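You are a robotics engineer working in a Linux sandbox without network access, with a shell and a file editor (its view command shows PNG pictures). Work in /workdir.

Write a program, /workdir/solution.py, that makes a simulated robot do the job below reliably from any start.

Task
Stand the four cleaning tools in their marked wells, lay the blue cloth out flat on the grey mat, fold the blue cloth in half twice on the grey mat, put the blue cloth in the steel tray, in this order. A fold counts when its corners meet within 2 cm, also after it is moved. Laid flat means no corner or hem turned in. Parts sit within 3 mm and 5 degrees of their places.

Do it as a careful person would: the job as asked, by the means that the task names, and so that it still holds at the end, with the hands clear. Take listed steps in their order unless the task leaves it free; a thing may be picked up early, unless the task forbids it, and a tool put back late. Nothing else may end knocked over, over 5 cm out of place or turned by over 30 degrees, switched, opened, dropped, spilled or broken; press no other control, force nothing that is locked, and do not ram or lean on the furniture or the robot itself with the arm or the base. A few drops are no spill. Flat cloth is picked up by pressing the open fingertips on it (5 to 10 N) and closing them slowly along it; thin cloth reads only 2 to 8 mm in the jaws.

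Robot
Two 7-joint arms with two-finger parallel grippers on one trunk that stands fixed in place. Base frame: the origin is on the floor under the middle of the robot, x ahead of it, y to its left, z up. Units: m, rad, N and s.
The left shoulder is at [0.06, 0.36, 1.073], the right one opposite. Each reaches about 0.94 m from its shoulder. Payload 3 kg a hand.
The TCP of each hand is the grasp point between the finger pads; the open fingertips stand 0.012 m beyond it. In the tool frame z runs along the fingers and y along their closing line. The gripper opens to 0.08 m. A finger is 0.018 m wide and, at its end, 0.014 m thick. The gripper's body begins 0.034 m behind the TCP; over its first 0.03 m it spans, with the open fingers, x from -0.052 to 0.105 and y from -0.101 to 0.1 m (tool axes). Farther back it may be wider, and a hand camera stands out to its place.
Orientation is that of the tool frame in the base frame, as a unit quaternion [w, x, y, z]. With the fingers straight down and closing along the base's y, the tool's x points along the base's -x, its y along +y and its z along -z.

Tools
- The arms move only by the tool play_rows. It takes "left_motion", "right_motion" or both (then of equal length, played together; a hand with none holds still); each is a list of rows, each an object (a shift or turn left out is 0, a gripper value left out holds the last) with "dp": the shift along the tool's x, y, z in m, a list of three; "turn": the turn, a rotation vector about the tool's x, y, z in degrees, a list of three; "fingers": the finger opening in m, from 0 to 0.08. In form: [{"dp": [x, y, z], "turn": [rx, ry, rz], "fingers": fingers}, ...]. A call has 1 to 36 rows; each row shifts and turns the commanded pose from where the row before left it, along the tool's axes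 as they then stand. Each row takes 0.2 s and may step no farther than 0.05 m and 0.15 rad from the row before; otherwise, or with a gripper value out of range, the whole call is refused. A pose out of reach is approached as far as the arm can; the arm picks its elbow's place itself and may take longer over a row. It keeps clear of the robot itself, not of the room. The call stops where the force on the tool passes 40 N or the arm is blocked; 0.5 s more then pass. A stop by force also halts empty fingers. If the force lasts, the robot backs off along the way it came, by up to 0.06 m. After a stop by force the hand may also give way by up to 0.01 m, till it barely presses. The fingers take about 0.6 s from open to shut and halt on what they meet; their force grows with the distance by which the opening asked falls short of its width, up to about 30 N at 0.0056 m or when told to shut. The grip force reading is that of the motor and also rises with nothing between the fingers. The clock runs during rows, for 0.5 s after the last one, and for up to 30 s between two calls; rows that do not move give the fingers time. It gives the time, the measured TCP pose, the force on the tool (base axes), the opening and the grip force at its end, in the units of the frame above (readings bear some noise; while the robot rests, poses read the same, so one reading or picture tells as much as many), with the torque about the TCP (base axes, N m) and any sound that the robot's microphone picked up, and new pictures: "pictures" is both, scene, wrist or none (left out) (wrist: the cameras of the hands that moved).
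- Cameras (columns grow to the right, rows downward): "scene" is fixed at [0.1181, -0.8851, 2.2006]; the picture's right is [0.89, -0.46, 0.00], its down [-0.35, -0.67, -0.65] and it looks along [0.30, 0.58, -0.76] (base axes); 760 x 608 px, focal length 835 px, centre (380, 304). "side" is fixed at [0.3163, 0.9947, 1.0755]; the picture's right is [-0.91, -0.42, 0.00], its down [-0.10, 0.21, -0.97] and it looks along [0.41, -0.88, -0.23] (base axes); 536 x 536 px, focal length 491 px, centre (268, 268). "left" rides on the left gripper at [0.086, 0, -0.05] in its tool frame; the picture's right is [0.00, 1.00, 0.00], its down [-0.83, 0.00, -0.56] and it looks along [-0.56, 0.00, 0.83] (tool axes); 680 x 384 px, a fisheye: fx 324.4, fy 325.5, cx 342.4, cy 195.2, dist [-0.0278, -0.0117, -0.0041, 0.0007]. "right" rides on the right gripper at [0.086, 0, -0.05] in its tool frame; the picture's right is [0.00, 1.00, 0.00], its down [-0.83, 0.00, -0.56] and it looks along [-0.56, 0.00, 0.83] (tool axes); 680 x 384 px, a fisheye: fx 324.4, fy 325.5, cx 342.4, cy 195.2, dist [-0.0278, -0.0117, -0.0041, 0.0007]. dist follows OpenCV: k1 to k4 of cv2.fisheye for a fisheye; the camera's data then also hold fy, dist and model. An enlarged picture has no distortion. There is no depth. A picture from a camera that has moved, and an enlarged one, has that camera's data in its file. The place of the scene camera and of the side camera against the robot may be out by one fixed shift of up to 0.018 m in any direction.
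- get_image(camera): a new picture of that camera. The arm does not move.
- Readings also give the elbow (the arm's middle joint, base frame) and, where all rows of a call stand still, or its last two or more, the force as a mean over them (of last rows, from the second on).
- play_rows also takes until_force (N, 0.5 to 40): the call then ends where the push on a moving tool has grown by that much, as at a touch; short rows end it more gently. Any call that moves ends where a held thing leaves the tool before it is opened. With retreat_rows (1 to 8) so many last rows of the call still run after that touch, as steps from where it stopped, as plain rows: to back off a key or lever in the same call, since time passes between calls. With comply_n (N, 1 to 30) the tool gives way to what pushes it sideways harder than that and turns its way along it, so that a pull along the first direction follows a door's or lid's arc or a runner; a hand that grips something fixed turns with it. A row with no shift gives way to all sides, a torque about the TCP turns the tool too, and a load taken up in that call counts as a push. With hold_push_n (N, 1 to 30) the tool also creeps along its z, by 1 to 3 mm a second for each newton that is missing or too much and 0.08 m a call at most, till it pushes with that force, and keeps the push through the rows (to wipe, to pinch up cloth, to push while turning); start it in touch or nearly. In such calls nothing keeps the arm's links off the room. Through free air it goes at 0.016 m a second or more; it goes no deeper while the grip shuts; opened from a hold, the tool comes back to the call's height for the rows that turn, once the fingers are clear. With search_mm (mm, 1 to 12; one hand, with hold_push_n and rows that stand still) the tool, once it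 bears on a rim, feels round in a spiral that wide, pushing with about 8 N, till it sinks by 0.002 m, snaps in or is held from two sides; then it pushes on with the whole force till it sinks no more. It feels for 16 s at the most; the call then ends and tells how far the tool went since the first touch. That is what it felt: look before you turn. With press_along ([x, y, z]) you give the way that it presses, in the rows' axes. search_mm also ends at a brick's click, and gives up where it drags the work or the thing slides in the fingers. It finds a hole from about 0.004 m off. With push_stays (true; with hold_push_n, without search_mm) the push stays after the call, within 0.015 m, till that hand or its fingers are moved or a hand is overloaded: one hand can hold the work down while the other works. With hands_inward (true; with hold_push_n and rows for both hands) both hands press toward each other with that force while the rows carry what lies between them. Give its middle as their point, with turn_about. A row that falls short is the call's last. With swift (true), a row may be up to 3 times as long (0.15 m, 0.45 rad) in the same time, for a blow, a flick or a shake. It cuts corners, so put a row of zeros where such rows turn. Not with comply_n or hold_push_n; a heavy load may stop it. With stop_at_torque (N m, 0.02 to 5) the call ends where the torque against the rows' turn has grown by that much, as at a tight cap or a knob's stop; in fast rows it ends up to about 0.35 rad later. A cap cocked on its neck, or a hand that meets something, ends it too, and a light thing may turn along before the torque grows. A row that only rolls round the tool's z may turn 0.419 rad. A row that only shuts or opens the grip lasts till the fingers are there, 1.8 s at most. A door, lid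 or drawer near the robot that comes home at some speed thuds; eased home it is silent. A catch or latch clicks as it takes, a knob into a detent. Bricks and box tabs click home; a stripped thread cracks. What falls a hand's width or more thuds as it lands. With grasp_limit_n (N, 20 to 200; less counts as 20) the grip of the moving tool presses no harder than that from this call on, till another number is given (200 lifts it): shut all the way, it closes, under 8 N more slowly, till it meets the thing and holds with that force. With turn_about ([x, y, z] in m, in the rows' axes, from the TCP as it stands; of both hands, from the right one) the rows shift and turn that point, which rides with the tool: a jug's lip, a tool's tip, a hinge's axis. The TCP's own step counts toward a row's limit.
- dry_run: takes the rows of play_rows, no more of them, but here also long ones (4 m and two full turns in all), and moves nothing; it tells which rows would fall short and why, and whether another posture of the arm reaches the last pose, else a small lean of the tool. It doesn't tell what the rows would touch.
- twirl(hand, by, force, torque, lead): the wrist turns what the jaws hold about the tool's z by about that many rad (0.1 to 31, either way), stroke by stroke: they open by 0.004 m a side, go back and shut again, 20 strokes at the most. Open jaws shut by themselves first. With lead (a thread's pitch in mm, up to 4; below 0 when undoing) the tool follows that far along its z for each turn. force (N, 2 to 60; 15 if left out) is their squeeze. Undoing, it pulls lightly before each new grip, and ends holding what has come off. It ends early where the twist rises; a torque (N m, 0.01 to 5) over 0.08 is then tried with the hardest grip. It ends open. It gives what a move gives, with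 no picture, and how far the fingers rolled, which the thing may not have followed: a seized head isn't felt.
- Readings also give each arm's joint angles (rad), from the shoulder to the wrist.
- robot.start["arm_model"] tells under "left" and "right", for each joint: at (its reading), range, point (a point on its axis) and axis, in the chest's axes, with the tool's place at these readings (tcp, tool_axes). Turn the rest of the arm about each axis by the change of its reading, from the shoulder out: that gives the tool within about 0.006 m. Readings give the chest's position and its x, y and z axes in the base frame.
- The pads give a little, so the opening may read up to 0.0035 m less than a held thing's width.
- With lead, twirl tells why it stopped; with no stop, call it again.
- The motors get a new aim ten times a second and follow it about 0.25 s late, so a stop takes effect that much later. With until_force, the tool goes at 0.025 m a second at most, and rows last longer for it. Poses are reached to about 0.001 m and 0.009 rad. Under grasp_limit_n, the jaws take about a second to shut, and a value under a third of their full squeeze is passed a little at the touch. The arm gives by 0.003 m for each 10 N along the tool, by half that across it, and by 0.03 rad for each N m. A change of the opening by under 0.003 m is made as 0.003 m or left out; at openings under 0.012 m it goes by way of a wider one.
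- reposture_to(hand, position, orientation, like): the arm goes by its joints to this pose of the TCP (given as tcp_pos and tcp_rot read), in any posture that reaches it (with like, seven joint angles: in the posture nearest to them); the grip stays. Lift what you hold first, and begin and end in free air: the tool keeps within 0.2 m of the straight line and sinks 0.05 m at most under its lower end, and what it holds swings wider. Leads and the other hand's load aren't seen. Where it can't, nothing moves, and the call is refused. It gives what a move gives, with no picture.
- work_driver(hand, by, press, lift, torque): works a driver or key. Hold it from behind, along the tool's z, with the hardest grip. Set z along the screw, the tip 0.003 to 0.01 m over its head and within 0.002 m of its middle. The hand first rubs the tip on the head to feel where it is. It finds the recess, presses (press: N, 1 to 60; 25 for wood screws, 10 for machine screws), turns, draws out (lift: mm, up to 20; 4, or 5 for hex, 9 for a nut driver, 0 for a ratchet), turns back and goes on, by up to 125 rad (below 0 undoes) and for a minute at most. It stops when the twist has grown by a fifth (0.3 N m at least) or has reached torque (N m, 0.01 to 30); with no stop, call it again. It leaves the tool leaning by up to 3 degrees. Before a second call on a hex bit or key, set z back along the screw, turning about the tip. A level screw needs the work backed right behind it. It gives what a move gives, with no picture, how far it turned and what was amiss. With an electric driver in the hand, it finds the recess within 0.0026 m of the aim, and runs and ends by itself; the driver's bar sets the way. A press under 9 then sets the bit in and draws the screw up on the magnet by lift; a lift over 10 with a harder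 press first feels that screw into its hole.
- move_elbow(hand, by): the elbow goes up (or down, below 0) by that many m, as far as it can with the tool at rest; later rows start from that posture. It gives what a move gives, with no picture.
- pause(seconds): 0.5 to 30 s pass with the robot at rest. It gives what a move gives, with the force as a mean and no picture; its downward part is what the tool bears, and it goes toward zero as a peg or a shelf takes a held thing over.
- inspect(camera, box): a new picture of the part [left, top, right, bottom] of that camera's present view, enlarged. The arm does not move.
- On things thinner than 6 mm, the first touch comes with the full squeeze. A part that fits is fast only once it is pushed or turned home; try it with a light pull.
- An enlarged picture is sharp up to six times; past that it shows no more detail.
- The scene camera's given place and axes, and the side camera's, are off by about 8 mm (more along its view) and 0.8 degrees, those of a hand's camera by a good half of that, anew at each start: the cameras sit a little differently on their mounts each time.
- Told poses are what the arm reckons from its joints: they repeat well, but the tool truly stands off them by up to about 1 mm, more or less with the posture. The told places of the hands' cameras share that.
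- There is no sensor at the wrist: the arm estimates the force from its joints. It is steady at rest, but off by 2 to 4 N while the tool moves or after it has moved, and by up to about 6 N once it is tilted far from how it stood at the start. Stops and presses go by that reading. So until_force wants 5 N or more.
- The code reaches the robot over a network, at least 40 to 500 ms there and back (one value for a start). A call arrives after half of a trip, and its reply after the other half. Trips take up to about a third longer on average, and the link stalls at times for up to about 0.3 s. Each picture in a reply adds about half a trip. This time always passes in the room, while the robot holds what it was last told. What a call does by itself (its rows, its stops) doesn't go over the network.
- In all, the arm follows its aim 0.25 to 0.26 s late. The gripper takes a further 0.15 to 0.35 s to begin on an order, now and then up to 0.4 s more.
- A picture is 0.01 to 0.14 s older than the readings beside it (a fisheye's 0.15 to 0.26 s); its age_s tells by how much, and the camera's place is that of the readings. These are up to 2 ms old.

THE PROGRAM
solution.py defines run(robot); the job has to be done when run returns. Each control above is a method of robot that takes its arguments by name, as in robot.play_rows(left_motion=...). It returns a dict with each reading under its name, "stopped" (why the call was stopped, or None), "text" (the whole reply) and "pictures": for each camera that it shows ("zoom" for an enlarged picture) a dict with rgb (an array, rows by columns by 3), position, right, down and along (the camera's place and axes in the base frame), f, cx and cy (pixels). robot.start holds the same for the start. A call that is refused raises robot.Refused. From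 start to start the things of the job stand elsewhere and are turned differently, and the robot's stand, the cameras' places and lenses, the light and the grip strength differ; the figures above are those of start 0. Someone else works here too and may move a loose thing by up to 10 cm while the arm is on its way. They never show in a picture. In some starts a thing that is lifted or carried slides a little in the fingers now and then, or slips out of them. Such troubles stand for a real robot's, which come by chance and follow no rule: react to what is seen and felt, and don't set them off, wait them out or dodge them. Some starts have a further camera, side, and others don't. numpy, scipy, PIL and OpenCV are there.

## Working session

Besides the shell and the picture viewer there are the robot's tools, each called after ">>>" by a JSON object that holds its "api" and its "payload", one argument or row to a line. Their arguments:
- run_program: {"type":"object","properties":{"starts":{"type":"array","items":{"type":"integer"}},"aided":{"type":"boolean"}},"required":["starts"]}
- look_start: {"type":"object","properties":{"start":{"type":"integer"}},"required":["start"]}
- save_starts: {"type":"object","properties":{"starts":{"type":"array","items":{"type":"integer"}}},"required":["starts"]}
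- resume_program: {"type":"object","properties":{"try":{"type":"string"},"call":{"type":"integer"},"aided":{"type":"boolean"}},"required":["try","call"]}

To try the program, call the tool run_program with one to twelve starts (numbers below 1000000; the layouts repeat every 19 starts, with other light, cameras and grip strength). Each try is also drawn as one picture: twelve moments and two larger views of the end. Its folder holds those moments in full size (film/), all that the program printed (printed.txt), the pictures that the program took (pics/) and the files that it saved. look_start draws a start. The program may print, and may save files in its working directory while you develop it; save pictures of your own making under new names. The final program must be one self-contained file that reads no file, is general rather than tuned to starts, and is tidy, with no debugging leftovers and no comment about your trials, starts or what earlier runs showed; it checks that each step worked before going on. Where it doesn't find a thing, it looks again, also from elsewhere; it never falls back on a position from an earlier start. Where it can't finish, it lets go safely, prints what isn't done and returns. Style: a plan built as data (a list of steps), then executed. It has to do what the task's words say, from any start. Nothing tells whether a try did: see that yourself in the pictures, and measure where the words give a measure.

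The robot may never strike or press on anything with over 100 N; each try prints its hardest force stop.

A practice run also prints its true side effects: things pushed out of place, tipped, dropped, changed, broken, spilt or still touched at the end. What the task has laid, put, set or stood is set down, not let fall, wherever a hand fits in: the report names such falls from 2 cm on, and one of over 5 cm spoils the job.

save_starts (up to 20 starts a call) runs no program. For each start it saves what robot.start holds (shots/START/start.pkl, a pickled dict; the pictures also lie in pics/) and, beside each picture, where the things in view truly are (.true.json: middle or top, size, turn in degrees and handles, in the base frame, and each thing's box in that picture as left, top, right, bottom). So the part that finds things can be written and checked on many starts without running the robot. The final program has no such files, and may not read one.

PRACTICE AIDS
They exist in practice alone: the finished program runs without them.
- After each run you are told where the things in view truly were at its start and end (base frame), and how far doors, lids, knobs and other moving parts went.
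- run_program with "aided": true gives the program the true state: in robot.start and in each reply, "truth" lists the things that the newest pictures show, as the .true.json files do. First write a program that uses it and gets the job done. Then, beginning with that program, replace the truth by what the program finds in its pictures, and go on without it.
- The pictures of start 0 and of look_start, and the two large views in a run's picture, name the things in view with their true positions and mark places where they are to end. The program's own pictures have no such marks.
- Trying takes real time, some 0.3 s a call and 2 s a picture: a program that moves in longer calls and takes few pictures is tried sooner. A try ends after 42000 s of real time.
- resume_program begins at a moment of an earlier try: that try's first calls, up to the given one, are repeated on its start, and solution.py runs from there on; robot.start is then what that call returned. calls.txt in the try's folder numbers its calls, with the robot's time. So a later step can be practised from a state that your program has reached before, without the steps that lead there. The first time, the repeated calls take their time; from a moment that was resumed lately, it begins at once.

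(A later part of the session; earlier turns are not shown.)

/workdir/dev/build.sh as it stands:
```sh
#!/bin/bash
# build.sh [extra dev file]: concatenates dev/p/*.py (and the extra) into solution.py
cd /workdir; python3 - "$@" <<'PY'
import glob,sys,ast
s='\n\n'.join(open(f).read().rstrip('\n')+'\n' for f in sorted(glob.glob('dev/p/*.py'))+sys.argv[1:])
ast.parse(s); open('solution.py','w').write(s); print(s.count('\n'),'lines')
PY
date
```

```bash
cd /workdir; cat dev/p/30_tools.py dev/p/40_survey.py
```

```text
# ---------------------------------------------------------------------------- finding tools and wells

@dataclass(frozen=True)
class Paint:
    """A colour by its hue, and by its ranges of saturation and brightness (the mat's is 1)."""
    hue: float
    leeway: float
    saturation: tuple
    light: tuple

    @property
    def weight(self):
        """How much it tells: white is found in many other places."""
        return 1.0 if self.saturation[0] else 0.35

    def likeness(self, colours):
        light = brightness(colours) + 1e-6
        red, green, blue = np.moveaxis(colours, -1, 0) / (3 * light)
        a, b = red - (green + blue) / 2, 0.866 * (green - blue)
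        off = wrap(np.degrees(np.arctan2(b, a)) - self.hue) / self.leeway
        saturation = np.hypot(a, b)
        paler = (saturation - saturation.clip(*self.saturation)) / (0.012 + 0.12 * self.saturation[0])
        darker = np.log(light / light.clip(*self.light)) / 0.14
        return np.exp(-np.square(off * off) - paler * paler - darker * darker)


RED = Paint(3, 10, (0.28, 1), (0.18, 1.1))
BROWN = Paint(23, 11, (0.2, 1), (0.12, 0.8))
YELLOW = Paint(56, 18, (0.17, 1), (0.28, 1.5))
GREEN = Paint(131, 14, (0.18, 1), (0.22, 1.1))
MINT = Paint(130, 42, (0.04, 0.1), (0.55, 1.7))
WHITE = Paint(0, 999, (0, 0.055), (0.62, 2.5))


@dataclass(frozen=True)
class Tool:
    """A round tool, as bands from its foot up: (top height, lower radius, upper radius, paint)."""
    name: str
    grip: float         # the height at which the fingers take it
    bands: tuple
    sag: float = 0      # how far it can slide down between the fingers and still hang by its top

    @property
    def length(self):
        return self.bands[-1][0]

    @property
    def foot_radius(self):
        return self.bands[0][1]

    @property
    def opening(self):
        """How far the fingers open to pass down on both sides of it."""
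        return 2 * self.radius_above(self.grip - FINGERTIP) + 0.016

    @property
    def mark(self):
        """The most colourful of its paints."""
        return max((band[3] for band in self.bands if band[3]), key=lambda paint: paint.saturation)

    def slices(self, step):
        """(height, radius, slope of the wall, paint) all along the tool."""
        bottom = 0
        for top, lower, upper, paint in self.bands:
            count, slope = int((top - bottom) / step) + 1, (upper - lower) / (top - bottom)
            for rise in (top - bottom) * (np.arange(count) + 0.5) / count:
                yield bottom + rise, lower + slope * rise, slope, paint
            bottom = top

    def rings(self):
        """(height, radius, paint, 1 if the paint lies above and else -1) where the colour changes."""
        yield 0.0013, self.foot_radius, self.bands[0][3], 1
        for (height, *_, below), (_, radius, _, above) in zip(self.bands, self.bands[1:]):
            if above is not below:
                yield (height, radius, below, -1) if above in (None, WHITE) else (height, radius, above, 1)

    def radius_above(self, height):
        return max(radius for at, radius, *_ in self.slices(0.002) if at > height)

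    def radius_near(self, height):
        return max(radius for at, radius, *_ in self.slices(0.002) if abs(at - height) < 0.016)

    def surface(self, stance):
        """Points all over the tool, for keeping clear of it."""
        first = unit(np.cross(stance.axis, vec(0.3, 0.9, 0.3)))
        around = turned(np.outer(range(0, 360, 60), stance.axis)) @ first
        circles = [part[:2] for part in self.slices(0.008)] + [(self.length, self.bands[-1][2])]
        return np.concatenate([stance.foot + height * stance.axis + radius * around for height, radius in circles])


TOOLS = (
    Tool("dust blower", 0.0925, (
        (0.020, 0.019, 0.019, RED), (0.027, 0.019, 0.0215, RED), (0.034, 0.0215, 0.023, RED),
        (0.043, 0.023, 0.0237, RED), (0.052, 0.0237, 0.023, RED), (0.061, 0.023, 0.0205, RED),
        (0.070, 0.0205, 0.0157, RED), (0.078, 0.0157, 0.007, RED), (0.115, 0.0057, 0.002, None))),
    Tool("dropper bottle", 0.077, (
        (0.0245, 0.015, 0.015, BROWN), (0.0507, 0.0153, 0.0153, WHITE), (0.057, 0.015, 0.015, BROWN),
        (0.0653, 0.015, 0.009, BROWN), (0.078, 0.009, 0.009, WHITE), (0.090, 0.009, 0.003, WHITE))),
    Tool("swab tube", 0.090, (
        (0.0357, 0.011, 0.011, WHITE), (0.0606, 0.0113, 0.0113, MINT), (0.086, 0.011, 0.011, WHITE),
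        (0.098, 0.012, 0.012, GREEN))),
    Tool("lens brush", 0.0725, (
        (0.064, 0.008, 0.008, YELLOW), (0.077, 0.0054, 0.0054, None), (0.092, 0.005, 0.0075, None),
        (0.103, 0.0075, 0.004, None)), sag=0.03),
)
WELL_RIM = 0.024
WELL_FLOOR = 0.006
WELL_ROOM = 0.003       # from a tool's foot to the middle of its well's wall
WHOLE = (0, 1)          # the range of heights on a tool that takes in all of it
ABOVE_RIM = (0.026, 1)  # the heights on a tool that show when it stands in its well


@dataclass(frozen=True)
class Stance:
    """Where a tool's foot is and which way its top points; or many such guesses."""
    foot: np.ndarray
    axis: np.ndarray

    def __getitem__(self, index):
        return Stance(self.foot[index], self.axis[index])

    @property
    def standing(self):
        """Upright, or leaning so little that it can be taken from above."""
        return self.axis[2] > 0.8

    def at(self, height):
        return self.foot + height * self.axis

    @staticmethod
    def all_of(feet, axes):
        feet, axes = np.broadcast_arrays(feet, axes)
        return Stance(feet.reshape(-1, 3), axes.reshape(-1, 3))

    def shifted(self, reach, step):
        return Stance.all_of(Grid(self.foot, reach, reach, step).points, self.axis)

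    def in_hand(self, pose):
        return Stance((self.foot - pose.at) @ pose.axes, self.axis @ pose.axes)

    def in_room(self, pose):
        return Stance(pose.at + self.foot @ pose.axes.T, self.axis @ pose.axes.T)

    def seen_from(self, view):
        """Unit vectors across the tool: toward the camera and sideways."""
        side = unit(np.cross(self.axis, view.camera()[0] - self.foot))
        return np.cross(side, self.axis), side


def paint_match(view, tool, guesses, heights=WHOLE):
    """How well the tool's paints show on each guess and not beside it; nan if out of sight."""
    front, side = guesses.seen_from(view)
    scores, in_sight = {}, []
    for height, radius, _, paint in tool.slices(0.0095):
        if paint and heights[0] <= height < heights[1]:
            middle = guesses.at(height)
            points = np.stack([middle + radius * (0.87 * front + k * 0.5 * side) for k in (-1, 1)]
                              + [middle + k * (1.2 * radius + 0.005) * side for k in (-1, 1)], 1)
            like = paint.likeness(view.colours(points))
            scores.setdefault(paint, []).append(like[:, :2].mean(1) * (1 - 0.6 * paint.weight * like[:, 2:].mean(1)))
            in_sight.append(view.shows(middle))
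    score = np.average([np.log(np.mean(part, 0) + 0.05) for part in scores.values()], 0,
                       [paint.weight for paint in scores])
    return np.where(np.all(in_sight, 0), np.exp(score), np.nan)


def edge_match(view, tool, guesses, heights=WHOLE, sides=(-1, 1)):
    """How sharply the tool's paints end at each guess's outline and rings."""
    camera, (front, side) = view.camera()[0], guesses.seen_from(view)
    distance, above = (((camera - guesses.foot) * way).sum(1, keepdims=True) for way in (front, guesses.axis))
    edges = []      # (height, offset from the axis, direction into the paint, paint)
    for height, radius, slope, paint in tool.slices(0.007):
        forward = ((radius + slope * (above - height)) / distance).clip(-1, 1)
        for k in sides if paint else ():
            outward = forward * front + k * np.sqrt(1 - forward ** 2) * side
            edges.append((height, radius * outward, unit(slope * guesses.axis - outward), paint))
    for height, radius, paint, way in tool.rings():
        for angle in np.radians(np.linspace(-55, 55, 11)):
            outward = np.cos(angle) * front + np.sin(angle) * side
            along = np.cross(guesses.axis, outward)
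            inward = way * unit(np.cross(camera - guesses.at(height) - radius * outward, along))
            edges.append((height, radius * outward, inward, paint))
    edges = [edge for edge in edges if heights[0] <= edge[0] < heights[1]]
    points = np.stack([guesses.at(height) + out for height, out, *_ in edges], 1)
    inward = np.stack([edge[2] for edge in edges], 1) * np.linalg.norm(camera - points, axis=-1, keepdims=True)
    deep, inner, outer = (view.colours(points + angle * inward) for angle in (0.009, 0.0025, -0.0025))
    like = np.stack([edge[3].likeness(deep[:, k]) for k, edge in enumerate(edges)], 1)
    change = np.linalg.norm(outer - deep, axis=-1) - np.linalg.norm(inner - deep, axis=-1)
    return ((0.2 + like) * np.tanh(change / 0.3) * view.shows(points)).mean(1)


def match(view, tool, guesses, heights=WHOLE):
    return np.nan_to_num(paint_match(view, tool, guesses, heights)) + edge_match(view, tool, guesses, heights)


def best_match(views, tool, guesses, heights=WHOLE):
    """The guess whose paints fit best, and how well; the worst of three or more views is excused."""
    scores = np.sort([paint_match(view, tool, guesses, heights) for view in views], 0)
    count = np.isfinite(scores).sum(0)
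    scores[0, count > 2] = np.nan
    score = np.nansum(scores, 0) / np.maximum(count - (count > 2), min(2, len(views)))
    return guesses[np.argmax(score)], score.max()


def fit_level(views, tool, stance, heights=WHOLE, reach=0.004):
    """Shifts a stance a little, without raising or turning it, onto the tool's outline."""
    for reach, step in ((reach, 0.0006), (0.0009, 0.00015)):
        guesses = stance.shifted(reach, step)
        stance = guesses[np.argmax(sum(match(view, tool, guesses, heights) for view in views))]
    return stance


def fit_freely(views, tool, stance, heights=WHOLE):
    """Moves both ends of a stance onto the tool, in smaller and smaller steps."""
    chance = np.random.default_rng(0)
    for spread in np.geomspace(0.006, 0.0004, 14):
        ends = np.array([stance.foot, stance.foot + tool.length * stance.axis])
        ends = ends + spread * (chance.normal(size=(400, 1, 3)) + chance.normal(size=(400, 2, 3))) / 2
        guesses = Stance(ends[:, 0], unit(ends[:, 1] - ends[:, 0]))
        stance = guesses[np.argmax(sum(match(view, tool, guesses, heights) for view in views))]
    return stance


def fit_held(view, tool, pose, held):
    """The stance in the hand of a tool that may have slid or swung between the fingers.
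    It is taken to be unchanged unless another stance fits clearly better."""
    height, slides = -held.foot @ held.axis, max(18, int(1000 * tool.sag) + 4)
    pivot, best, scores = held.foot + height * held.axis, np.zeros(3), []
    for steps, counts in (((0.0005, 0.4, 0.0005), (2, 2, 3)), ((0.001, 0.7, 0.0007), (slides, 20, 2)),
                          ((0.0003, 0.15, 0.0002), (4, 5, 4))):
        changes = best + steps * np.array(list(itertools.product(*(range(-n, n + 1) for n in counts))))
        slide, swing, aside = changes.T[..., None]
        axes = turned(swing * Y) @ held.axis
        guesses = Stance(pivot + aside * Y - (height + slide) * axes, axes)
        score = edge_match(view, tool, guesses.in_room(pose), (0, tool.grip - 0.003), sides=())
        best = changes[np.argmax(score)]
        scores.append(score.max())
    return Stance(guesses.foot[np.argmax(score)] - best[2] * Y, axes[np.argmax(score)]) \
        if scores[-1] > 1.2 * scores[0] else held


def right_way_round(views, tool, stance):
    """Where the paints look alike from both ends, the bare part tells which is the top."""
    bare = [height for height, *_, paint in tool.slices(0.004) if not paint]

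    def merit(guess):
        middles = guess.foot + np.outer(bare, guess.axis)
        changes = [[0]]
        for view in views:
            side = 0.011 * guess.seen_from(view)[1]
            around = view.colours(middles + np.array([side, -side, 0.045 * guess.axis])[:, None])
            changes.append(np.linalg.norm(around - view.colours(middles), axis=-1).min(0)[view.shows(middles)])
        return 2 * np.concatenate(changes).clip(0, 0.4).mean() + outline_score(views, tool, guess)

    if not bare:
        return stance
    return max(stance, fit_freely(views, tool, Stance(stance.at(bare[0]), -stance.axis)), key=merit)


def outline_score(views, tool, stance, heights=WHOLE):
    return np.mean([edge_match(view, tool, stance[None], heights)[0] for view in views])


def guess_sets(views, tool, grid, wells):
    """Sets of stances, the likeliest first, each with the way to refine one and the heights that
    show: upright, lying, propped up, standing on a well's rim, and in a well at any lean."""
    yield Stance.all_of(grid.points, Z), fit_level, WHOLE
    shown = np.mean([tool.mark.likeness(view.colours(grid.points + 0.012 * Z)) * view.shows(grid.points)
                     for view in views], 0)
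    nearby = grid.points[cv2.dilate(shown, np.ones((25, 25))) > min(0.3, 0.9 * shown.max())]
    for slope in np.radians([0, 20, -20]):
        axes = np.array([np.cos(slope) * heading(angle) + np.sin(slope) * Z for angle in range(0, 360, 12)])
        height = tool.radius_above(0) * np.cos(slope) + tool.length / 2 * abs(np.sin(slope))
        middles = nearby[::len(nearby) // 2000 + 1, None] + height * Z
        yield Stance.all_of(middles - tool.length / 2 * axes, axes), fit_freely, WHOLE
    mouths, axes = wells[:, None, None] + WELL_RIM * Z, unit(Grid(Z, 0.6, 0.6, 0.05).points)
    yield Stance.all_of(mouths + Grid(0 * Z, 0.024, 0.024, 0.003).points, Z), fit_level, WHOLE
    yield Stance.all_of(mouths - 0.014 * axes, axes), fit_freely, ABOVE_RIM


def find_tool(views, tool, grid, wells):
    """A tool's stance, upright or fallen; or None."""
    found, best, colour_fit = None, 0, 0
    for rank, (guesses, fit, heights) in enumerate(guess_sets(views, tool, grid, wells)):
        stance, score = best_match(views, tool, guesses, heights)
        if score > max(0.3, colour_fit - 0.3):
            clear = [view for view in views if paint_match(view, tool, stance[None], heights)[0] > 0.25]
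            stance = fit(clear, tool, stance, heights)
            if stance.axis[2] < 0.5:
                stance = right_way_round(clear, tool, stance)
            score = max(score, best_match(views, tool, stance[None], heights)[1])
            merit = score + outline_score(clear, tool, stance, heights) - 0.04 * min(rank, 3)
            floor = -0.008 if heights == WHOLE else WELL_FLOOR - 0.004
            if merit > best and min(stance.foot[2], stance.at(tool.length)[2]) > floor:
                found, best, colour_fit = stance, merit, score
        if best > 1.55:
            break
    return found if best > 1.05 else None


def find_well(views, tool, centre, reach, step, half=np.zeros(3)):
    """The middle of the light rim that suits a tool's foot, and how clearly it shows.
    Given a direction, only the half of the rim on that side is used."""
    radius = tool.foot_radius + WELL_ROOM
    size = radius + 0.005
    grid = Grid(level(centre) + WELL_RIM * Z, reach[0] + size, reach[1] + size, step)
    around = Grid(np.zeros(3), size, size, step).points
    ring = np.linalg.norm(around, axis=-1) - radius
    parts = [np.exp(-((ring - offset) / 0.0008) ** 2) * (around @ half >= 0) for offset in (0, -0.003, 0.003)]
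    light = np.nan_to_num(np.log(mosaic(views, grid, brightness).clip(0.3, 1.25)))
    rim, inside, outside = (cv2.filter2D(light, -1, part / part.sum()) for part in parts)
    score = rim - 0.5 * (inside + outside) - 0.2 * abs(inside - outside)
    score[(abs(grid.points - centre)[..., :2] > reach).any(-1)] = -1
    return level(grid.best(score)), score.max()
# ---------------------------------------------------------------------------- the survey

OVERVIEWS = (Pose(vec(0.5, 0.18, 0.41), 0), Pose(vec(0.4, 0.1, 0.45), 0), Pose(vec(0.6, 0.25, 0.41), 0))
MAT_VIEWS = {   # from the middle of the mat
    "left": (Pose(vec(0, 0.14, 0.28), -175).leant(25, 0), Pose(vec(-0.03, 0.2, 0.26), -90).leant(20, 90),
             Pose(vec(-0.06, 0.2, 0.2), -10).leant(20, 170), Pose(vec(-0.1, 0.1, 0.26), 0),
             Pose(vec(-0.04, 0.16, 0.26), 80)),
    "right": (Pose(vec(0, -0.1, 0.28), 190).leant(25, 20), Pose(vec(-0.08, -0.16, 0.24), 90).leant(20, -90),
              Pose(vec(-0.1, -0.06, 0.24), -40), Pose(vec(-0.14, -0.14, 0.26), 0)),
}
PARKED = {"left": Pose(vec(-0.2, 0.3, 0.28), -45), "right": Pose(vec(-0.15, -0.42, 0.28), 45)}


@dataclass
class Scene:
    """What is known of the bench."""
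    mat: np.ndarray = None
    leaflet: np.ndarray = None
    wells: dict = field(default_factory=dict)
    stances: dict = field(default_factory=dict)
    cloth: "Outline" = None
    tray: tuple = None          # its middle and its turn
    edge: float = None          # the y of the bench's right edge

    def obstacles(self, but=None):
        rims = [well + (tool.foot_radius + 0.0045) * heading(angle) + height * Z
                for tool, well in self.wells.items() for angle in range(0, 360, 30) for height in (0.01, WELL_RIM)]
        tools = [tool.surface(stance) for tool, stance in self.stances.items() if tool is not but]
        return np.concatenate([self.leaflet, rims, *tools])


def look_round(arms, hand, mat, poses):
    return [view for pose in poses for view in arms.look_from({hand: pose.moved(mat)})]


def survey(arms, scene):
    """Finds the mat, sets the left camera right by it, and finds the wells and the leaflet."""
    arms.rise(HANDS, 0.36)
    arms.move({"right": Pose(vec(0.4, -0.36, 0.38), 0)})
    for pose in OVERVIEWS:
        mat = find_mat(arms.look_from({"left": pose}))
        if mat is not None:
            break
    else:
        raise Trouble("the mat is not to be seen")
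    views = look_round(arms, "left", mat, MAT_VIEWS["left"])
    scene.mat = calibrate(arms, "left", views, mat, 0.03)
    scene.leaflet = find_leaflet(views, scene.mat)
    for tool in TOOLS:
        scene.wells[tool], clearness = find_well(views, tool, scene.mat + 0.26 * Y, (0.18, 0.07), 0.0005)
        if clearness < 0.15:
            raise Trouble(f"the well of the {tool.name} is not to be seen")


def park(arms, scene, hands):
    arms.rise(hands, 0.16)
    arms.move({hand: PARKED[hand].moved(scene.mat) for hand in hands}, 0.048)


def set_right_camera(arms, scene):
    park(arms, scene, ["left"])
    calibrate(arms, "right", look_round(arms, "right", scene.mat, MAT_VIEWS["right"][::-1]), scene.mat, 0.0007)
```

```bash
cd /workdir; cat dev/p/70_cloth.py
```

```text
# ---------------------------------------------------------------------------- handling the cloth

PINCH = 0.04            # how far the fingers are open before they pinch
TOUCH = 0.015           # the height of the TCP when the fingertips rest on the cloth
LANE = -0.026           # the cloth lies this far to the left of the mat's middle, clear of the tools
FLAT_PLACE, HALF_PLACE, PACKET_PLACE = vec(-0.017, LANE, 0), vec(-0.1, LANE, 0), vec(-0.1, LANE - 0.069, 0)
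CLOTH_SEARCHES = (vec(-0.2, -0.33, 0.33), vec(-0.24, -0.05, 0.36), vec(-0.05, -0.3, 0.36), vec(-0.3, -0.42, 0.36))
TRAY_AREA = vec(0.145, -0.325, 0)       # the middle of the area in which the tray is sought
TRAY_SEARCHES = (vec(-0.085, 0, 0.3), vec(-0.16, 0.08, 0.34), vec(-0.16, -0.1, 0.34))
HEM_GRIP = 0.012        # a hem is pinched this far in, so that the outer finger comes down beside it
MIDDLE_GRIP = {"left": 0.137, "right": 0.134}       # from the far hem; the slant makes up for the second fold's
OVERLAP = 0.007         # the upper layers draw back by this much when they bend round the second fold
PACKET_DIAGONAL = 0.193
OPEN_CORNER = -75       # within 45 degrees of where the packet's open corner points, on the mat and at the edge
SLIDE_LANE = -0.105     # the packet is slid to the bench's edge this far ahead of the mat's middle
OVERHANG = 0.036        # so far the packet's corner can stand out over the bench without drooping
CLAMP_BEARING = 78      # the way the fingers point when they take that corner
CLAMP_POSTURE = (-2.0, 1.1, 1.25, 2.35, -0.1, 1.0, -3.45)       # leaves the joints room for the way to the tray

# Paths of both hands as (x from the mat's middle, height, rows). The hanging hem meets the mat
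# at a shallow slope, so that it trails and is not turned under.
LAY_PATH = ((-0.1, 0.3, 9), (0.14, 0.28, 8), (0.14, 0.264, 2), (0.095, 0.243, 3), (0.06, 0.222, 2),
            (0.013, 0.183, 3), (-0.055, 0.118, 4), (-0.1, 0.055, 3), (-0.125, 0.019, 3))
FOLD_PATH = ((-0.001, 0.145, 9), (-0.031, 0.121, 5), (-0.119, 0.043, 7), (-0.149, 0.019, 3))


def abreast(hand, point, height, inward=X):
    """A pose for work with both hands on a hem: the cameras are on the outer sides."""
    return Pose(level(point) + height * Z, bearing(inward) - 90 * SIDE[hand])


class ClothHands:
    """The looks and moves that all work on the cloth is made of."""

    def __init__(self, arms, scene):
        self.arms, self.scene = arms, scene

    def see(self, poses, middle, reach=0.26):
        """Gives the cloth's outline as seen from some poses, and from higher up if need be."""
        self.arms.rise(HANDS, 0.13)
        views = []
        for more in (0, 0.1):
            views += self.arms.look_from({hand: pose.moved(more * Z) for hand, pose in poses.items()})
            cloth = find_cloth(views, middle, reach + more, reach + more)
            if cloth and cloth.whole:
                self.scene.cloth = cloth
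                return cloth
        raise Trouble("the cloth is not where it should be")

    def see_with_both(self, middle, inward=X):
        aside = 0.11 * np.cross(Z, inward)
        return self.see({hand: abreast(hand, middle + SIDE[hand] * aside, 0.23, inward) for hand in HANDS}, middle)

    def search(self):
        """Looks for the cloth all over the bench, with the right hand."""
        park(self.arms, self.scene, HANDS)
        views = []
        for place in CLOTH_SEARCHES:
            views += self.arms.look_from({"right": Pose(self.scene.mat + place, 0)})
            cloth = find_cloth(views, self.scene.mat - 0.18 * Y, 0.3, 0.41)
            if cloth and cloth.whole:
                return cloth
        raise Trouble("the cloth is not to be seen")

    def glide(self, ways, counts):
        """Leads hands that hold the cloth through their poses."""
        reachable = {hand: [self.arms.in_reach(hand, pose) for pose in way] for hand, way in ways.items()}
        self.arms.follow(reachable, counts, persist=True)

    def shift(self, hands, shifts, counts):
        """Moves the hands to places given from where they are."""
        self.glide({hand: [self.arms.pose(hand).moved(shift) for shift in shifts] for hand in hands}, counts)

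    def holds(self, hand):
        return 0.0006 < self.arms.opening(hand) < 0.018

    def check_hold(self, hands):
        if not all(map(self.holds, hands)):
            raise Trouble("the cloth is not in the fingers")

    def bear_down(self, poses, opening, force, run_up=0 * X):
        """Sets the fingertips on the cloth and presses them down. With a run-up, they come in
        low from that side."""
        if min(clearance(pose.at_height(TOUCH), opening, self.scene.obstacles()) for pose in poses.values()) < 0:
            raise Trouble("there is no room for the hands on the cloth")
        self.arms.move({hand: pose.moved(run_up).at_height(0.13) for hand, pose in poses.items()}, fingers=opening)
        ways = {hand: [pose.moved(run_up).at_height(0.029), pose.at_height(0.024), pose.at_height(TOUCH + 0.004)]
                for hand, pose in poses.items()}
        self.arms.follow(ways, [3, 1 + int(np.linalg.norm(run_up) / 0.012), 1])
        self.arms.press(poses, force)

    def iron(self, spots, run_up=0 * X):
        """Presses some spots of the cloth flat."""
        self.bear_down(spots, 0, 6, run_up)
        self.arms.press(spots, 15)
        self.shift(spots, [0.06 * Z], [2])

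    def stroke(self, ways, counts, force):
        """Slides the fingertips along, pressing all the while."""
        flat = {hand: [pose.at_height(self.arms.pose(hand).at[2]) for pose in way] for hand, way in ways.items()}
        self.arms.follow(flat, counts, hold_push_n=force)
        self.shift(ways, [0.06 * Z], [3])

    def pinch(self, grips, opening=PINCH, draw=0 * X, pace=1):
        """Closes the pressed fingertips along the cloth, in steps of so many rows each. With a
        direction to draw in, the finger ahead stays where it is and the other one scoops."""
        widths = [opening, *np.arange(opening - 0.004, 0.0035, -0.004).repeat(pace), 0, 0, 0, 0]
        for _ in range(2):
            self.bear_down(grips, opening, 8)
            rows = {hand: [{"fingers": float(after),
                            "dp": (grip.axes.T @ draw * (before - after) / 2 + 0.00002 * (-1) ** k * X).tolist()}
                           for k, (before, after) in enumerate(zip(widths, widths[1:]))]
                    for hand, grip in grips.items()}
            self.arms.play(rows, persist=True, hold_push_n=8)
            grips = {hand: grip for hand, grip in grips.items() if not self.holds(hand)}
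            if not grips:
                return
        raise Trouble("the fingers did not get hold of the cloth")

    def undo_pinch(self, steps, drift=0 * X):
        """Opens both hands step by step while they press, which draws the cloth flat, and lifts them."""
        self.arms.press(HANDS, 5)
        self.arms.play({hand: [{"dp": (self.arms.pose(hand).axes.T @ drift).tolist(), "fingers": 0.005 * k}
                               for k in range(1, steps + 1)] + [{}] for hand in HANDS}, persist=True, hold_push_n=5)
        self.shift(HANDS, [0.03 * Z, 0.15 * Z], [2, 3])

    def recover(self):
        """Lays down what the hands hold, and lifts them clear."""
        holding, mat = list(filter(self.holds, HANDS)), self.scene.mat
        if holding:
            poses = {hand: self.arms.pose(hand) for hand in holding}
            room = mat + vec(-0.17, -0.42, 0.02), mat + vec(-0.05, 0.1, 0.02)
            ends = {hand: [Pose(np.clip(pose.at - pose.at[2] * X, *room), pose.yaw)] for hand, pose in poses.items()}
            self.arms.play(self.arms.rows(ends, [20]), persist=True, until_force=10)
            self.arms.set_fingers(holding, PINCH)
        self.arms.rise(HANDS, 0.16)


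class Folding(ClothHands):
    """Lays the cloth out on the mat and folds it."""

    def smooth_back(self, ends, inward):
        """Strokes what lies on top of the heap away from the hem."""
        start = Pose(ends["left"] + 0.087 * inward + 0.069 * np.cross(inward, Z), bearing(inward) + 90)
        self.bear_down({"right": start}, 0, 5)
        self.stroke({"right": [start.moved(0.07 * inward)]}, [7], 5)

    def find_heap(self):
        """Finds the cloth, and pulls it to the right if just its near left corner lies on the
        mat: pinched at the mat's edge, that corner would be bent up."""
        heap = self.search()
        if heap.area < 0.36 * CLOTH ** 2:
            raise Trouble("the cloth lies in too many layers to be taken by a hem")
        ends, inward = heap.near_hem()
        on_mat = {hand: end - self.scene.mat + MAT_HALF for hand, end in ends.items()}
        if on_mat["right"][1] < 0 and -0.004 < on_mat["left"][1] < 0.03 and on_mat["left"][0] > -0.04:
            start = abreast("right", ends["right"] + 0.02 * inward + 0.07 * np.cross(Z, inward), 0, inward)
            self.bear_down({"right": start}, 0, 5)
            self.stroke({"right": [start.moved(-(on_mat["left"][1] + 0.016) * Y)]}, [5], 5)
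            heap = self.search()
        return heap

    def draw_over_mat(self, grips, path, turn=0):
        """Leads both hands along a path over the mat, as far apart as they gripped. The path
        may be turned about its end."""
        span, last, ahead = apart(grips["left"].at, grips["right"].at) + 0.001, path[-1][0], heading(turn)
        middle = self.scene.mat + vec(last, LANE, 0)
        ends = {hand: middle + SIDE[hand] * span / 2 * np.cross(Z, ahead) for hand in HANDS}
        self.glide({hand: [abreast(hand, end + (x - last) * ahead, height, ahead) for x, height, _ in path]
                    for hand, end in ends.items()}, [count for _, _, count in path])

    def lay_out(self):
        """Lifts the cloth by the ends of a hem, and draws it over the mat as it comes down."""
        heap = self.find_heap()
        ends, inward = heap.near_hem()
        if heap.area < 0.8 * CLOTH ** 2:
            self.smooth_back(ends, inward)
        ends, inward = self.see_with_both((ends["left"] + ends["right"]) / 2 + 0.06 * inward, inward).near_hem()
        along = np.cross(Z, inward)
        grips = {hand: abreast(hand, ends[hand] + HEM_GRIP * inward - 0.015 * SIDE[hand] * along, 0, inward)
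                 for hand in HANDS}
        self.pinch(grips, pace=4)       # slowly, so that the corners beside the fingers stay down
        self.glide({hand: [grip.at_height(0.06), grip.moved(0.03 * inward + 0.3 * Z)]
                    for hand, grip in grips.items()}, [3, 9])
        self.check_hold(HANDS)
        self.draw_over_mat(grips, LAY_PATH, 1)
        self.undo_pinch(8, -0.003 * X)
        self.iron_near_corners()

    def spread_near_corners(self):
        """Draws the near corners apart till they are in line with the far ones."""
        far, ahead, left = self.far_hem()
        starts, ways = {}, {}
        for hand in HANDS:
            corner, outward = self.scene.cloth.corner(-1, SIDE[hand]), SIDE[hand] * left
            starts[hand] = abreast(hand, corner + 0.016 * ahead - 0.04 * outward, 0)
            ways[hand] = [starts[hand].moved(np.clip((far[hand] - corner) @ outward, 0, 0.03) * outward)]
        self.bear_down(starts, 0, 4)
        self.stroke(ways, [5], 4)

    def iron_near_corners(self):
        """Presses the marks of the pinch out."""
        cloth = self.see_with_both(self.scene.mat + FLAT_PLACE)
        if not cloth.is_full_square():
            self.spread_near_corners()
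            cloth = self.see_with_both(self.scene.mat + FLAT_PLACE)
        spots = {hand: cloth.corner(-1, SIDE[hand]) + 0.014 * cloth.ahead - 0.009 * SIDE[hand] * cloth.left
                 for hand in HANDS}
        self.iron({hand: abreast(hand, spot, 0) for hand, spot in spots.items()})

    def check_flat(self):
        cloth = self.see_with_both(self.scene.mat + FLAT_PLACE)
        if not cloth.within(self.scene.mat, MAT_HALF + 0.003):
            raise Trouble("the cloth is not all on the mat")
        if not cloth.is_full_square():
            raise Trouble("a corner or hem of the cloth is turned in")

    def far_hem(self):
        """The far corners by hand, and the directions ahead and to the left that they give."""
        far = {hand: self.scene.cloth.corner(1, SIDE[hand]) for hand in HANDS}
        left = unit(far["left"] - far["right"])
        return far, np.cross(left, Z), left

    def off_middle(self, hand):
        """How much longer the side hem is on one side of a pinch than on the other."""
        view, pose, steps = self.arms.look(hand), self.arms.pose(hand), np.arange(-0.15, 0.15, 0.001)
        line = level(pose.at) + CLOTH_TOP * Z + 0.008 * heading(pose.yaw) + np.outer(steps, heading(pose.yaw + 90))
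        blue = steps[blueness(view.colours(line)) > 0.16]
        return abs(blue.min() + blue.max())

    def fold_first(self):
        """Lifts the cloth by the ends of its middle line, so that it hangs double, and lays it down."""
        far, ahead, left = self.far_hem()
        spots = {hand: far[hand] - MIDDLE_GRIP[hand] * ahead - 0.016 * SIDE[hand] * left for hand in HANDS}
        grips = {hand: self.arms.in_reach(hand, abreast(hand, spot, TOUCH, ahead)) for hand, spot in spots.items()}
        self.pinch(grips)
        if max(map(self.off_middle, HANDS)) > 0.016:
            self.undo_pinch(12)
            raise Trouble("the fingers have not got the cloth by its middle")
        self.glide({hand: [grip.at_height(0.05), grip.at_height(0.15)] for hand, grip in grips.items()}, [3, 6])
        self.check_hold(HANDS)
        self.draw_over_mat(grips, FOLD_PATH)
        self.arms.set_fingers(HANDS, 0.05)
        self.shift(HANDS, [0.004 * Z] + [vec(-0.045, 0, height) for height in (0.004, 0.034, 0.13)], [1, 4, 2, 3])

    def check_half(self):
        middle = self.scene.mat + HALF_PLACE
        cloth = self.see({"left": abreast("left", middle + 0.06 * Y, 0.21),
                          "right": abreast("right", middle + vec(0.05, -0.28, 0), 0.24)}, middle)
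        if not (0.125 < cloth.size[0] < 0.158 and 0.26 < cloth.size[1] < 0.292):
            raise Trouble("the corners of the first fold do not meet")

    def fold_second(self):
        """Scoops up the left end of the folded cloth and turns it over on to the right end."""
        far, ahead, left = self.far_hem()
        sites = far["left"] - np.outer(np.linspace(0.059, 0.079, 7), ahead) + CLOTH_TOP * Z
        edge = level(np.median(trace(self.scene.cloth.views[0], sites, np.tile(left, (7, 1)), 0.012, blueness)[0], 0))
        yaw, taken = bearing(ahead), 0.036
        radius = CLOTH / 2 - taken

        def arc(foot, angles):
            return [Pose(foot + radius * np.cos(np.radians(angle)) * left
                         + (0.022 + 0.85 * radius * np.sin(np.radians(angle))) * Z, yaw) for angle in angles]

        self.pinch({"left": Pose(edge - 0.0155 * left, yaw).leant(1.6, bearing(-left))}, 0.041, -left)
        self.glide({"left": arc(level(self.arms.pose("left").at) - radius * left, (15, 30, 50, 70, 90))}, [2] * 5)
        self.check_hold(["left"])
        right_end = find_cloth([self.arms.look("right")], far["right"] - 0.05 * ahead, 0.12, 0.06)
        corner = right_end.outermost(ahead - left) if right_end else far["right"]
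        self.glide({"right": [PARKED["right"].moved(self.scene.mat)]}, [1])
        end = Pose(corner - 0.062 * ahead + (taken - OVERLAP) * left + 0.032 * Z, yaw)
        self.glide({"left": arc(level(end.at) + radius * left, (110, 130, 150)) + [end]}, [2, 1, 1, 4])
        self.arms.set_fingers(["left"], 0.04)
        self.shift(["left"], [0.004 * Z, 0.002 * Z - 0.051 * left, 0.058 * Z - 0.051 * left], [1, 6, 3])


class Stowing(ClothHands):
    """Takes the folded cloth, here called the packet, to the tray. A pinch from above would
    spread its layers, so its open corner is slid over the bench's edge and clamped there."""

    def see_packet(self, pose, middle):
        packet = self.see({"right": pose}, middle, 0.2)
        if not 0.12 < min(packet.size) <= max(packet.size) < 0.168:
            raise Trouble("the corners of the second fold do not meet")
        return packet

    def check_packet(self):
        park(self.arms, self.scene, ["left"])
        middle = self.scene.mat + PACKET_PLACE
        self.see_packet(Pose(middle + 0.2 * Z, 0).leant(20, 180), middle)

    def iron_open_corner(self):
        """Presses the four corners together; the low way in unrolls a tip that curls up."""
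        packet = self.scene.cloth
        inward = unit(packet.left - packet.ahead)
        self.iron({"right": Pose(packet.corner(1, -1) + 0.016 * inward, bearing(inward))}, 0.105 * inward)

    def locate_tray(self, views=()):
        """Finds the tray in the views at hand, or else in new ones."""
        area = self.scene.mat + TRAY_AREA
        tray = views and find_tray(views, area)
        for place in TRAY_SEARCHES:
            if not tray:
                views = [*views, *self.arms.look_from({"right": Pose(area + place, 0).leant(15, 0)})]
                tray = find_tray(views, area)
        if not tray:
            raise Trouble("the tray is not to be seen")
        self.scene.tray = tray

    def over_edge(self, y):
        """The pose from which the right camera looks straight down at the bench's edge."""
        return Pose(vec(self.scene.mat[0] + SLIDE_LANE, y + 0.075, 0.25), 90).leant(10, -90)

    def corner_place(self):
        """Where the packet's open corner is to be taken."""
        return vec(self.scene.mat[0] + SLIDE_LANE, self.scene.edge - OVERHANG, 0)

    def slide_out(self):
        """Presses on the packet's middle, turns its open corner to the right, and slides that
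        out over the bench's edge."""
        packet = self.scene.cloth
        outward = heading(OPEN_CORNER + wrap(bearing(packet.ahead) + 45 - OPEN_CORNER, 90))
        start = Pose(packet.outermost(outward) - PACKET_DIAGONAL / 2 * outward, bearing(-outward))
        end = self.corner_place() + PACKET_DIAGONAL / 2 * heading(CLAMP_BEARING)
        way = [Pose(end + 0.69 * (start.at[1] - end[1]) * Y, CLAMP_BEARING), Pose(end, CLAMP_BEARING)]
        length = apart(start.at, end)
        self.bear_down({"right": start}, 0.07, 5)
        self.stroke({"right": way}, [3 + int(length / 0.04), 2 + int(length / 0.021)], 5)

    def slide_to_edge(self):
        view, = self.arms.look_from({"right": self.over_edge(self.scene.mat[1] - 0.52)})
        self.scene.edge = find_right_edge(view, self.scene.mat + vec(SLIDE_LANE, -0.38, 0))
        self.slide_out()

    def check_near_edge(self):
        self.see_packet(self.over_edge(self.corner_place()[1]), self.corner_place() + PACKET_DIAGONAL / 2 * Y)

    def overhang(self):
        """The open corner of the packet as last seen, and how far it stands out."""
        corner = self.scene.cloth.outermost(-heading(CLAMP_BEARING))
        return corner, self.scene.edge - corner[1]

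    def is_at_edge(self):
        corner, overhang = self.overhang()
        return 0.027 < overhang < 0.05 and apart(corner, self.corner_place()) < 0.035

    def set_overhang(self):
        if not self.is_at_edge():
            self.slide_out()

    def check_at_edge(self):
        self.check_near_edge()
        if not self.is_at_edge():
            raise Trouble("the cloth's corner does not stand out over the bench as it should")

    def clamp_corner(self):
        """Takes the open corner by its faces, with the hand nearly level, and lifts the packet.
        Gives the length that hangs down."""
        self.check_near_edge()
        corner, overhang = self.overhang()
        inward, depth = heading(CLAMP_BEARING), min(0.022, overhang - 0.015)
        hanging = PACKET_DIAGONAL - depth

        def pose(along, height, tilt):
            return Pose(corner + (depth + along) * inward + height * Z, CLAMP_BEARING + 90).leant(tilt, CLAMP_BEARING)

        way_in = [pose(-0.09, 0.13, 70), pose(-0.066, 0.026, 70), pose(0, 0.002, 70)]
        way_up = [pose(0.003, 0.032, 70), pose(0.045, 0.11, 62), pose(hanging - 0.05, hanging + 0.05, 60)]
        self.arms.reposture("right", pose(-0.09, 0.2, 70), CLAMP_POSTURE)
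        self.arms.follow({"right": way_in}, [2, 4, 5], 0.06)
        self.arms.set_fingers(["right"], 0)
        self.check_hold(["right"])
        self.arms.follow({"right": way_up}, [3, 6, 8], persist=True)
        self.check_hold(["right"])
        return hanging

    def put_in_tray(self):
        """Lowers the packet's tip over the far right corner, and draws it in toward the near left one."""
        self.locate_tray()
        hanging = self.clamp_corner()
        tray, turn = self.scene.tray
        back = heading(turn - 45)
        end = tray + (0.117 - hanging) * back
        path = ((hanging - 0.035, hanging + 0.045, 65, 22), (hanging - 0.004, hanging + 0.004, 65, 22),
                (hanging - 0.03, hanging - 0.024, 55, 15), (0.06, 0.072, 33, 5), (0.025, 0.042, 22, 0),
                (0, 0.028, 14, 0))
        way = [Pose(end + along * back + height * Z, turn + 45 + veer).leant(tilt, turn - 45 + veer)
               for along, height, tilt, veer in path]
        nearer = next((shift for shift in np.arange(0, 0.022, 0.002)
                       if self.arms.reaches("right", way[1].moved(-shift * X))), 0.022) * X
        way = [pose.moved(-nearer) for pose in way]
        self.arms.follow({"right": way[:2] + [self.arms.in_reach("right", pose) for pose in way[2:]]},
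                         [10, 4, 2, 6, 3, 3], persist=True)
        self.arms.set_fingers(["right"], 0.03)
        sweep = 0.5 * nearer - 0.025 * back
        way_out = [0.006 * Z, 0.008 * Z + sweep, 0.03 * Z + 1.3 * sweep, 0.06 * Z + 1.3 * sweep]
        self.shift(["right"], way_out, [1, 4, 2, 1])

    def check_in_tray(self):
        tray, _ = self.scene.tray
        packet = self.see({"right": Pose(tray + vec(-0.1, 0, 0.26), 0)}, tray, 0.2)
        self.locate_tray(packet.views)
        if apart(packet.middle, self.scene.tray[0]) > 0.07:
            raise Trouble("the cloth is not in the tray")

    def check_tidy(self):
        """Judges the packet without touching it: on the tray's floor its layers slide apart."""
        packet, (tray, turn) = self.scene.cloth, self.scene.tray
        view = packet.views[-1]
        at_rim = view.points(view.pixels(packet.rim + CLOTH_TOP * Z), TRAY_RIM)
        if abs((at_rim - tray) @ turned(turn * Z))[:, :2].max() > TRAY_HALF + 0.003:
            raise Trouble("a part of the cloth lies on the tray's rim")
        if max(packet.size) > 0.185:
            raise Trouble("the folds have come open in the tray")
```

```bash
cd /workdir; dev/build.sh; python3 dev/smoke.py; awk 'length>120' solution.py | wc -l; python3 -m pyflakes solution.py 2>&1 | head; cp -r dev/p dev/p_094
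```

```text
1731 lines
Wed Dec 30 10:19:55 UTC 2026
The job is done.
103 calls 194 s
0
python3.13: No module named pyflakes
```

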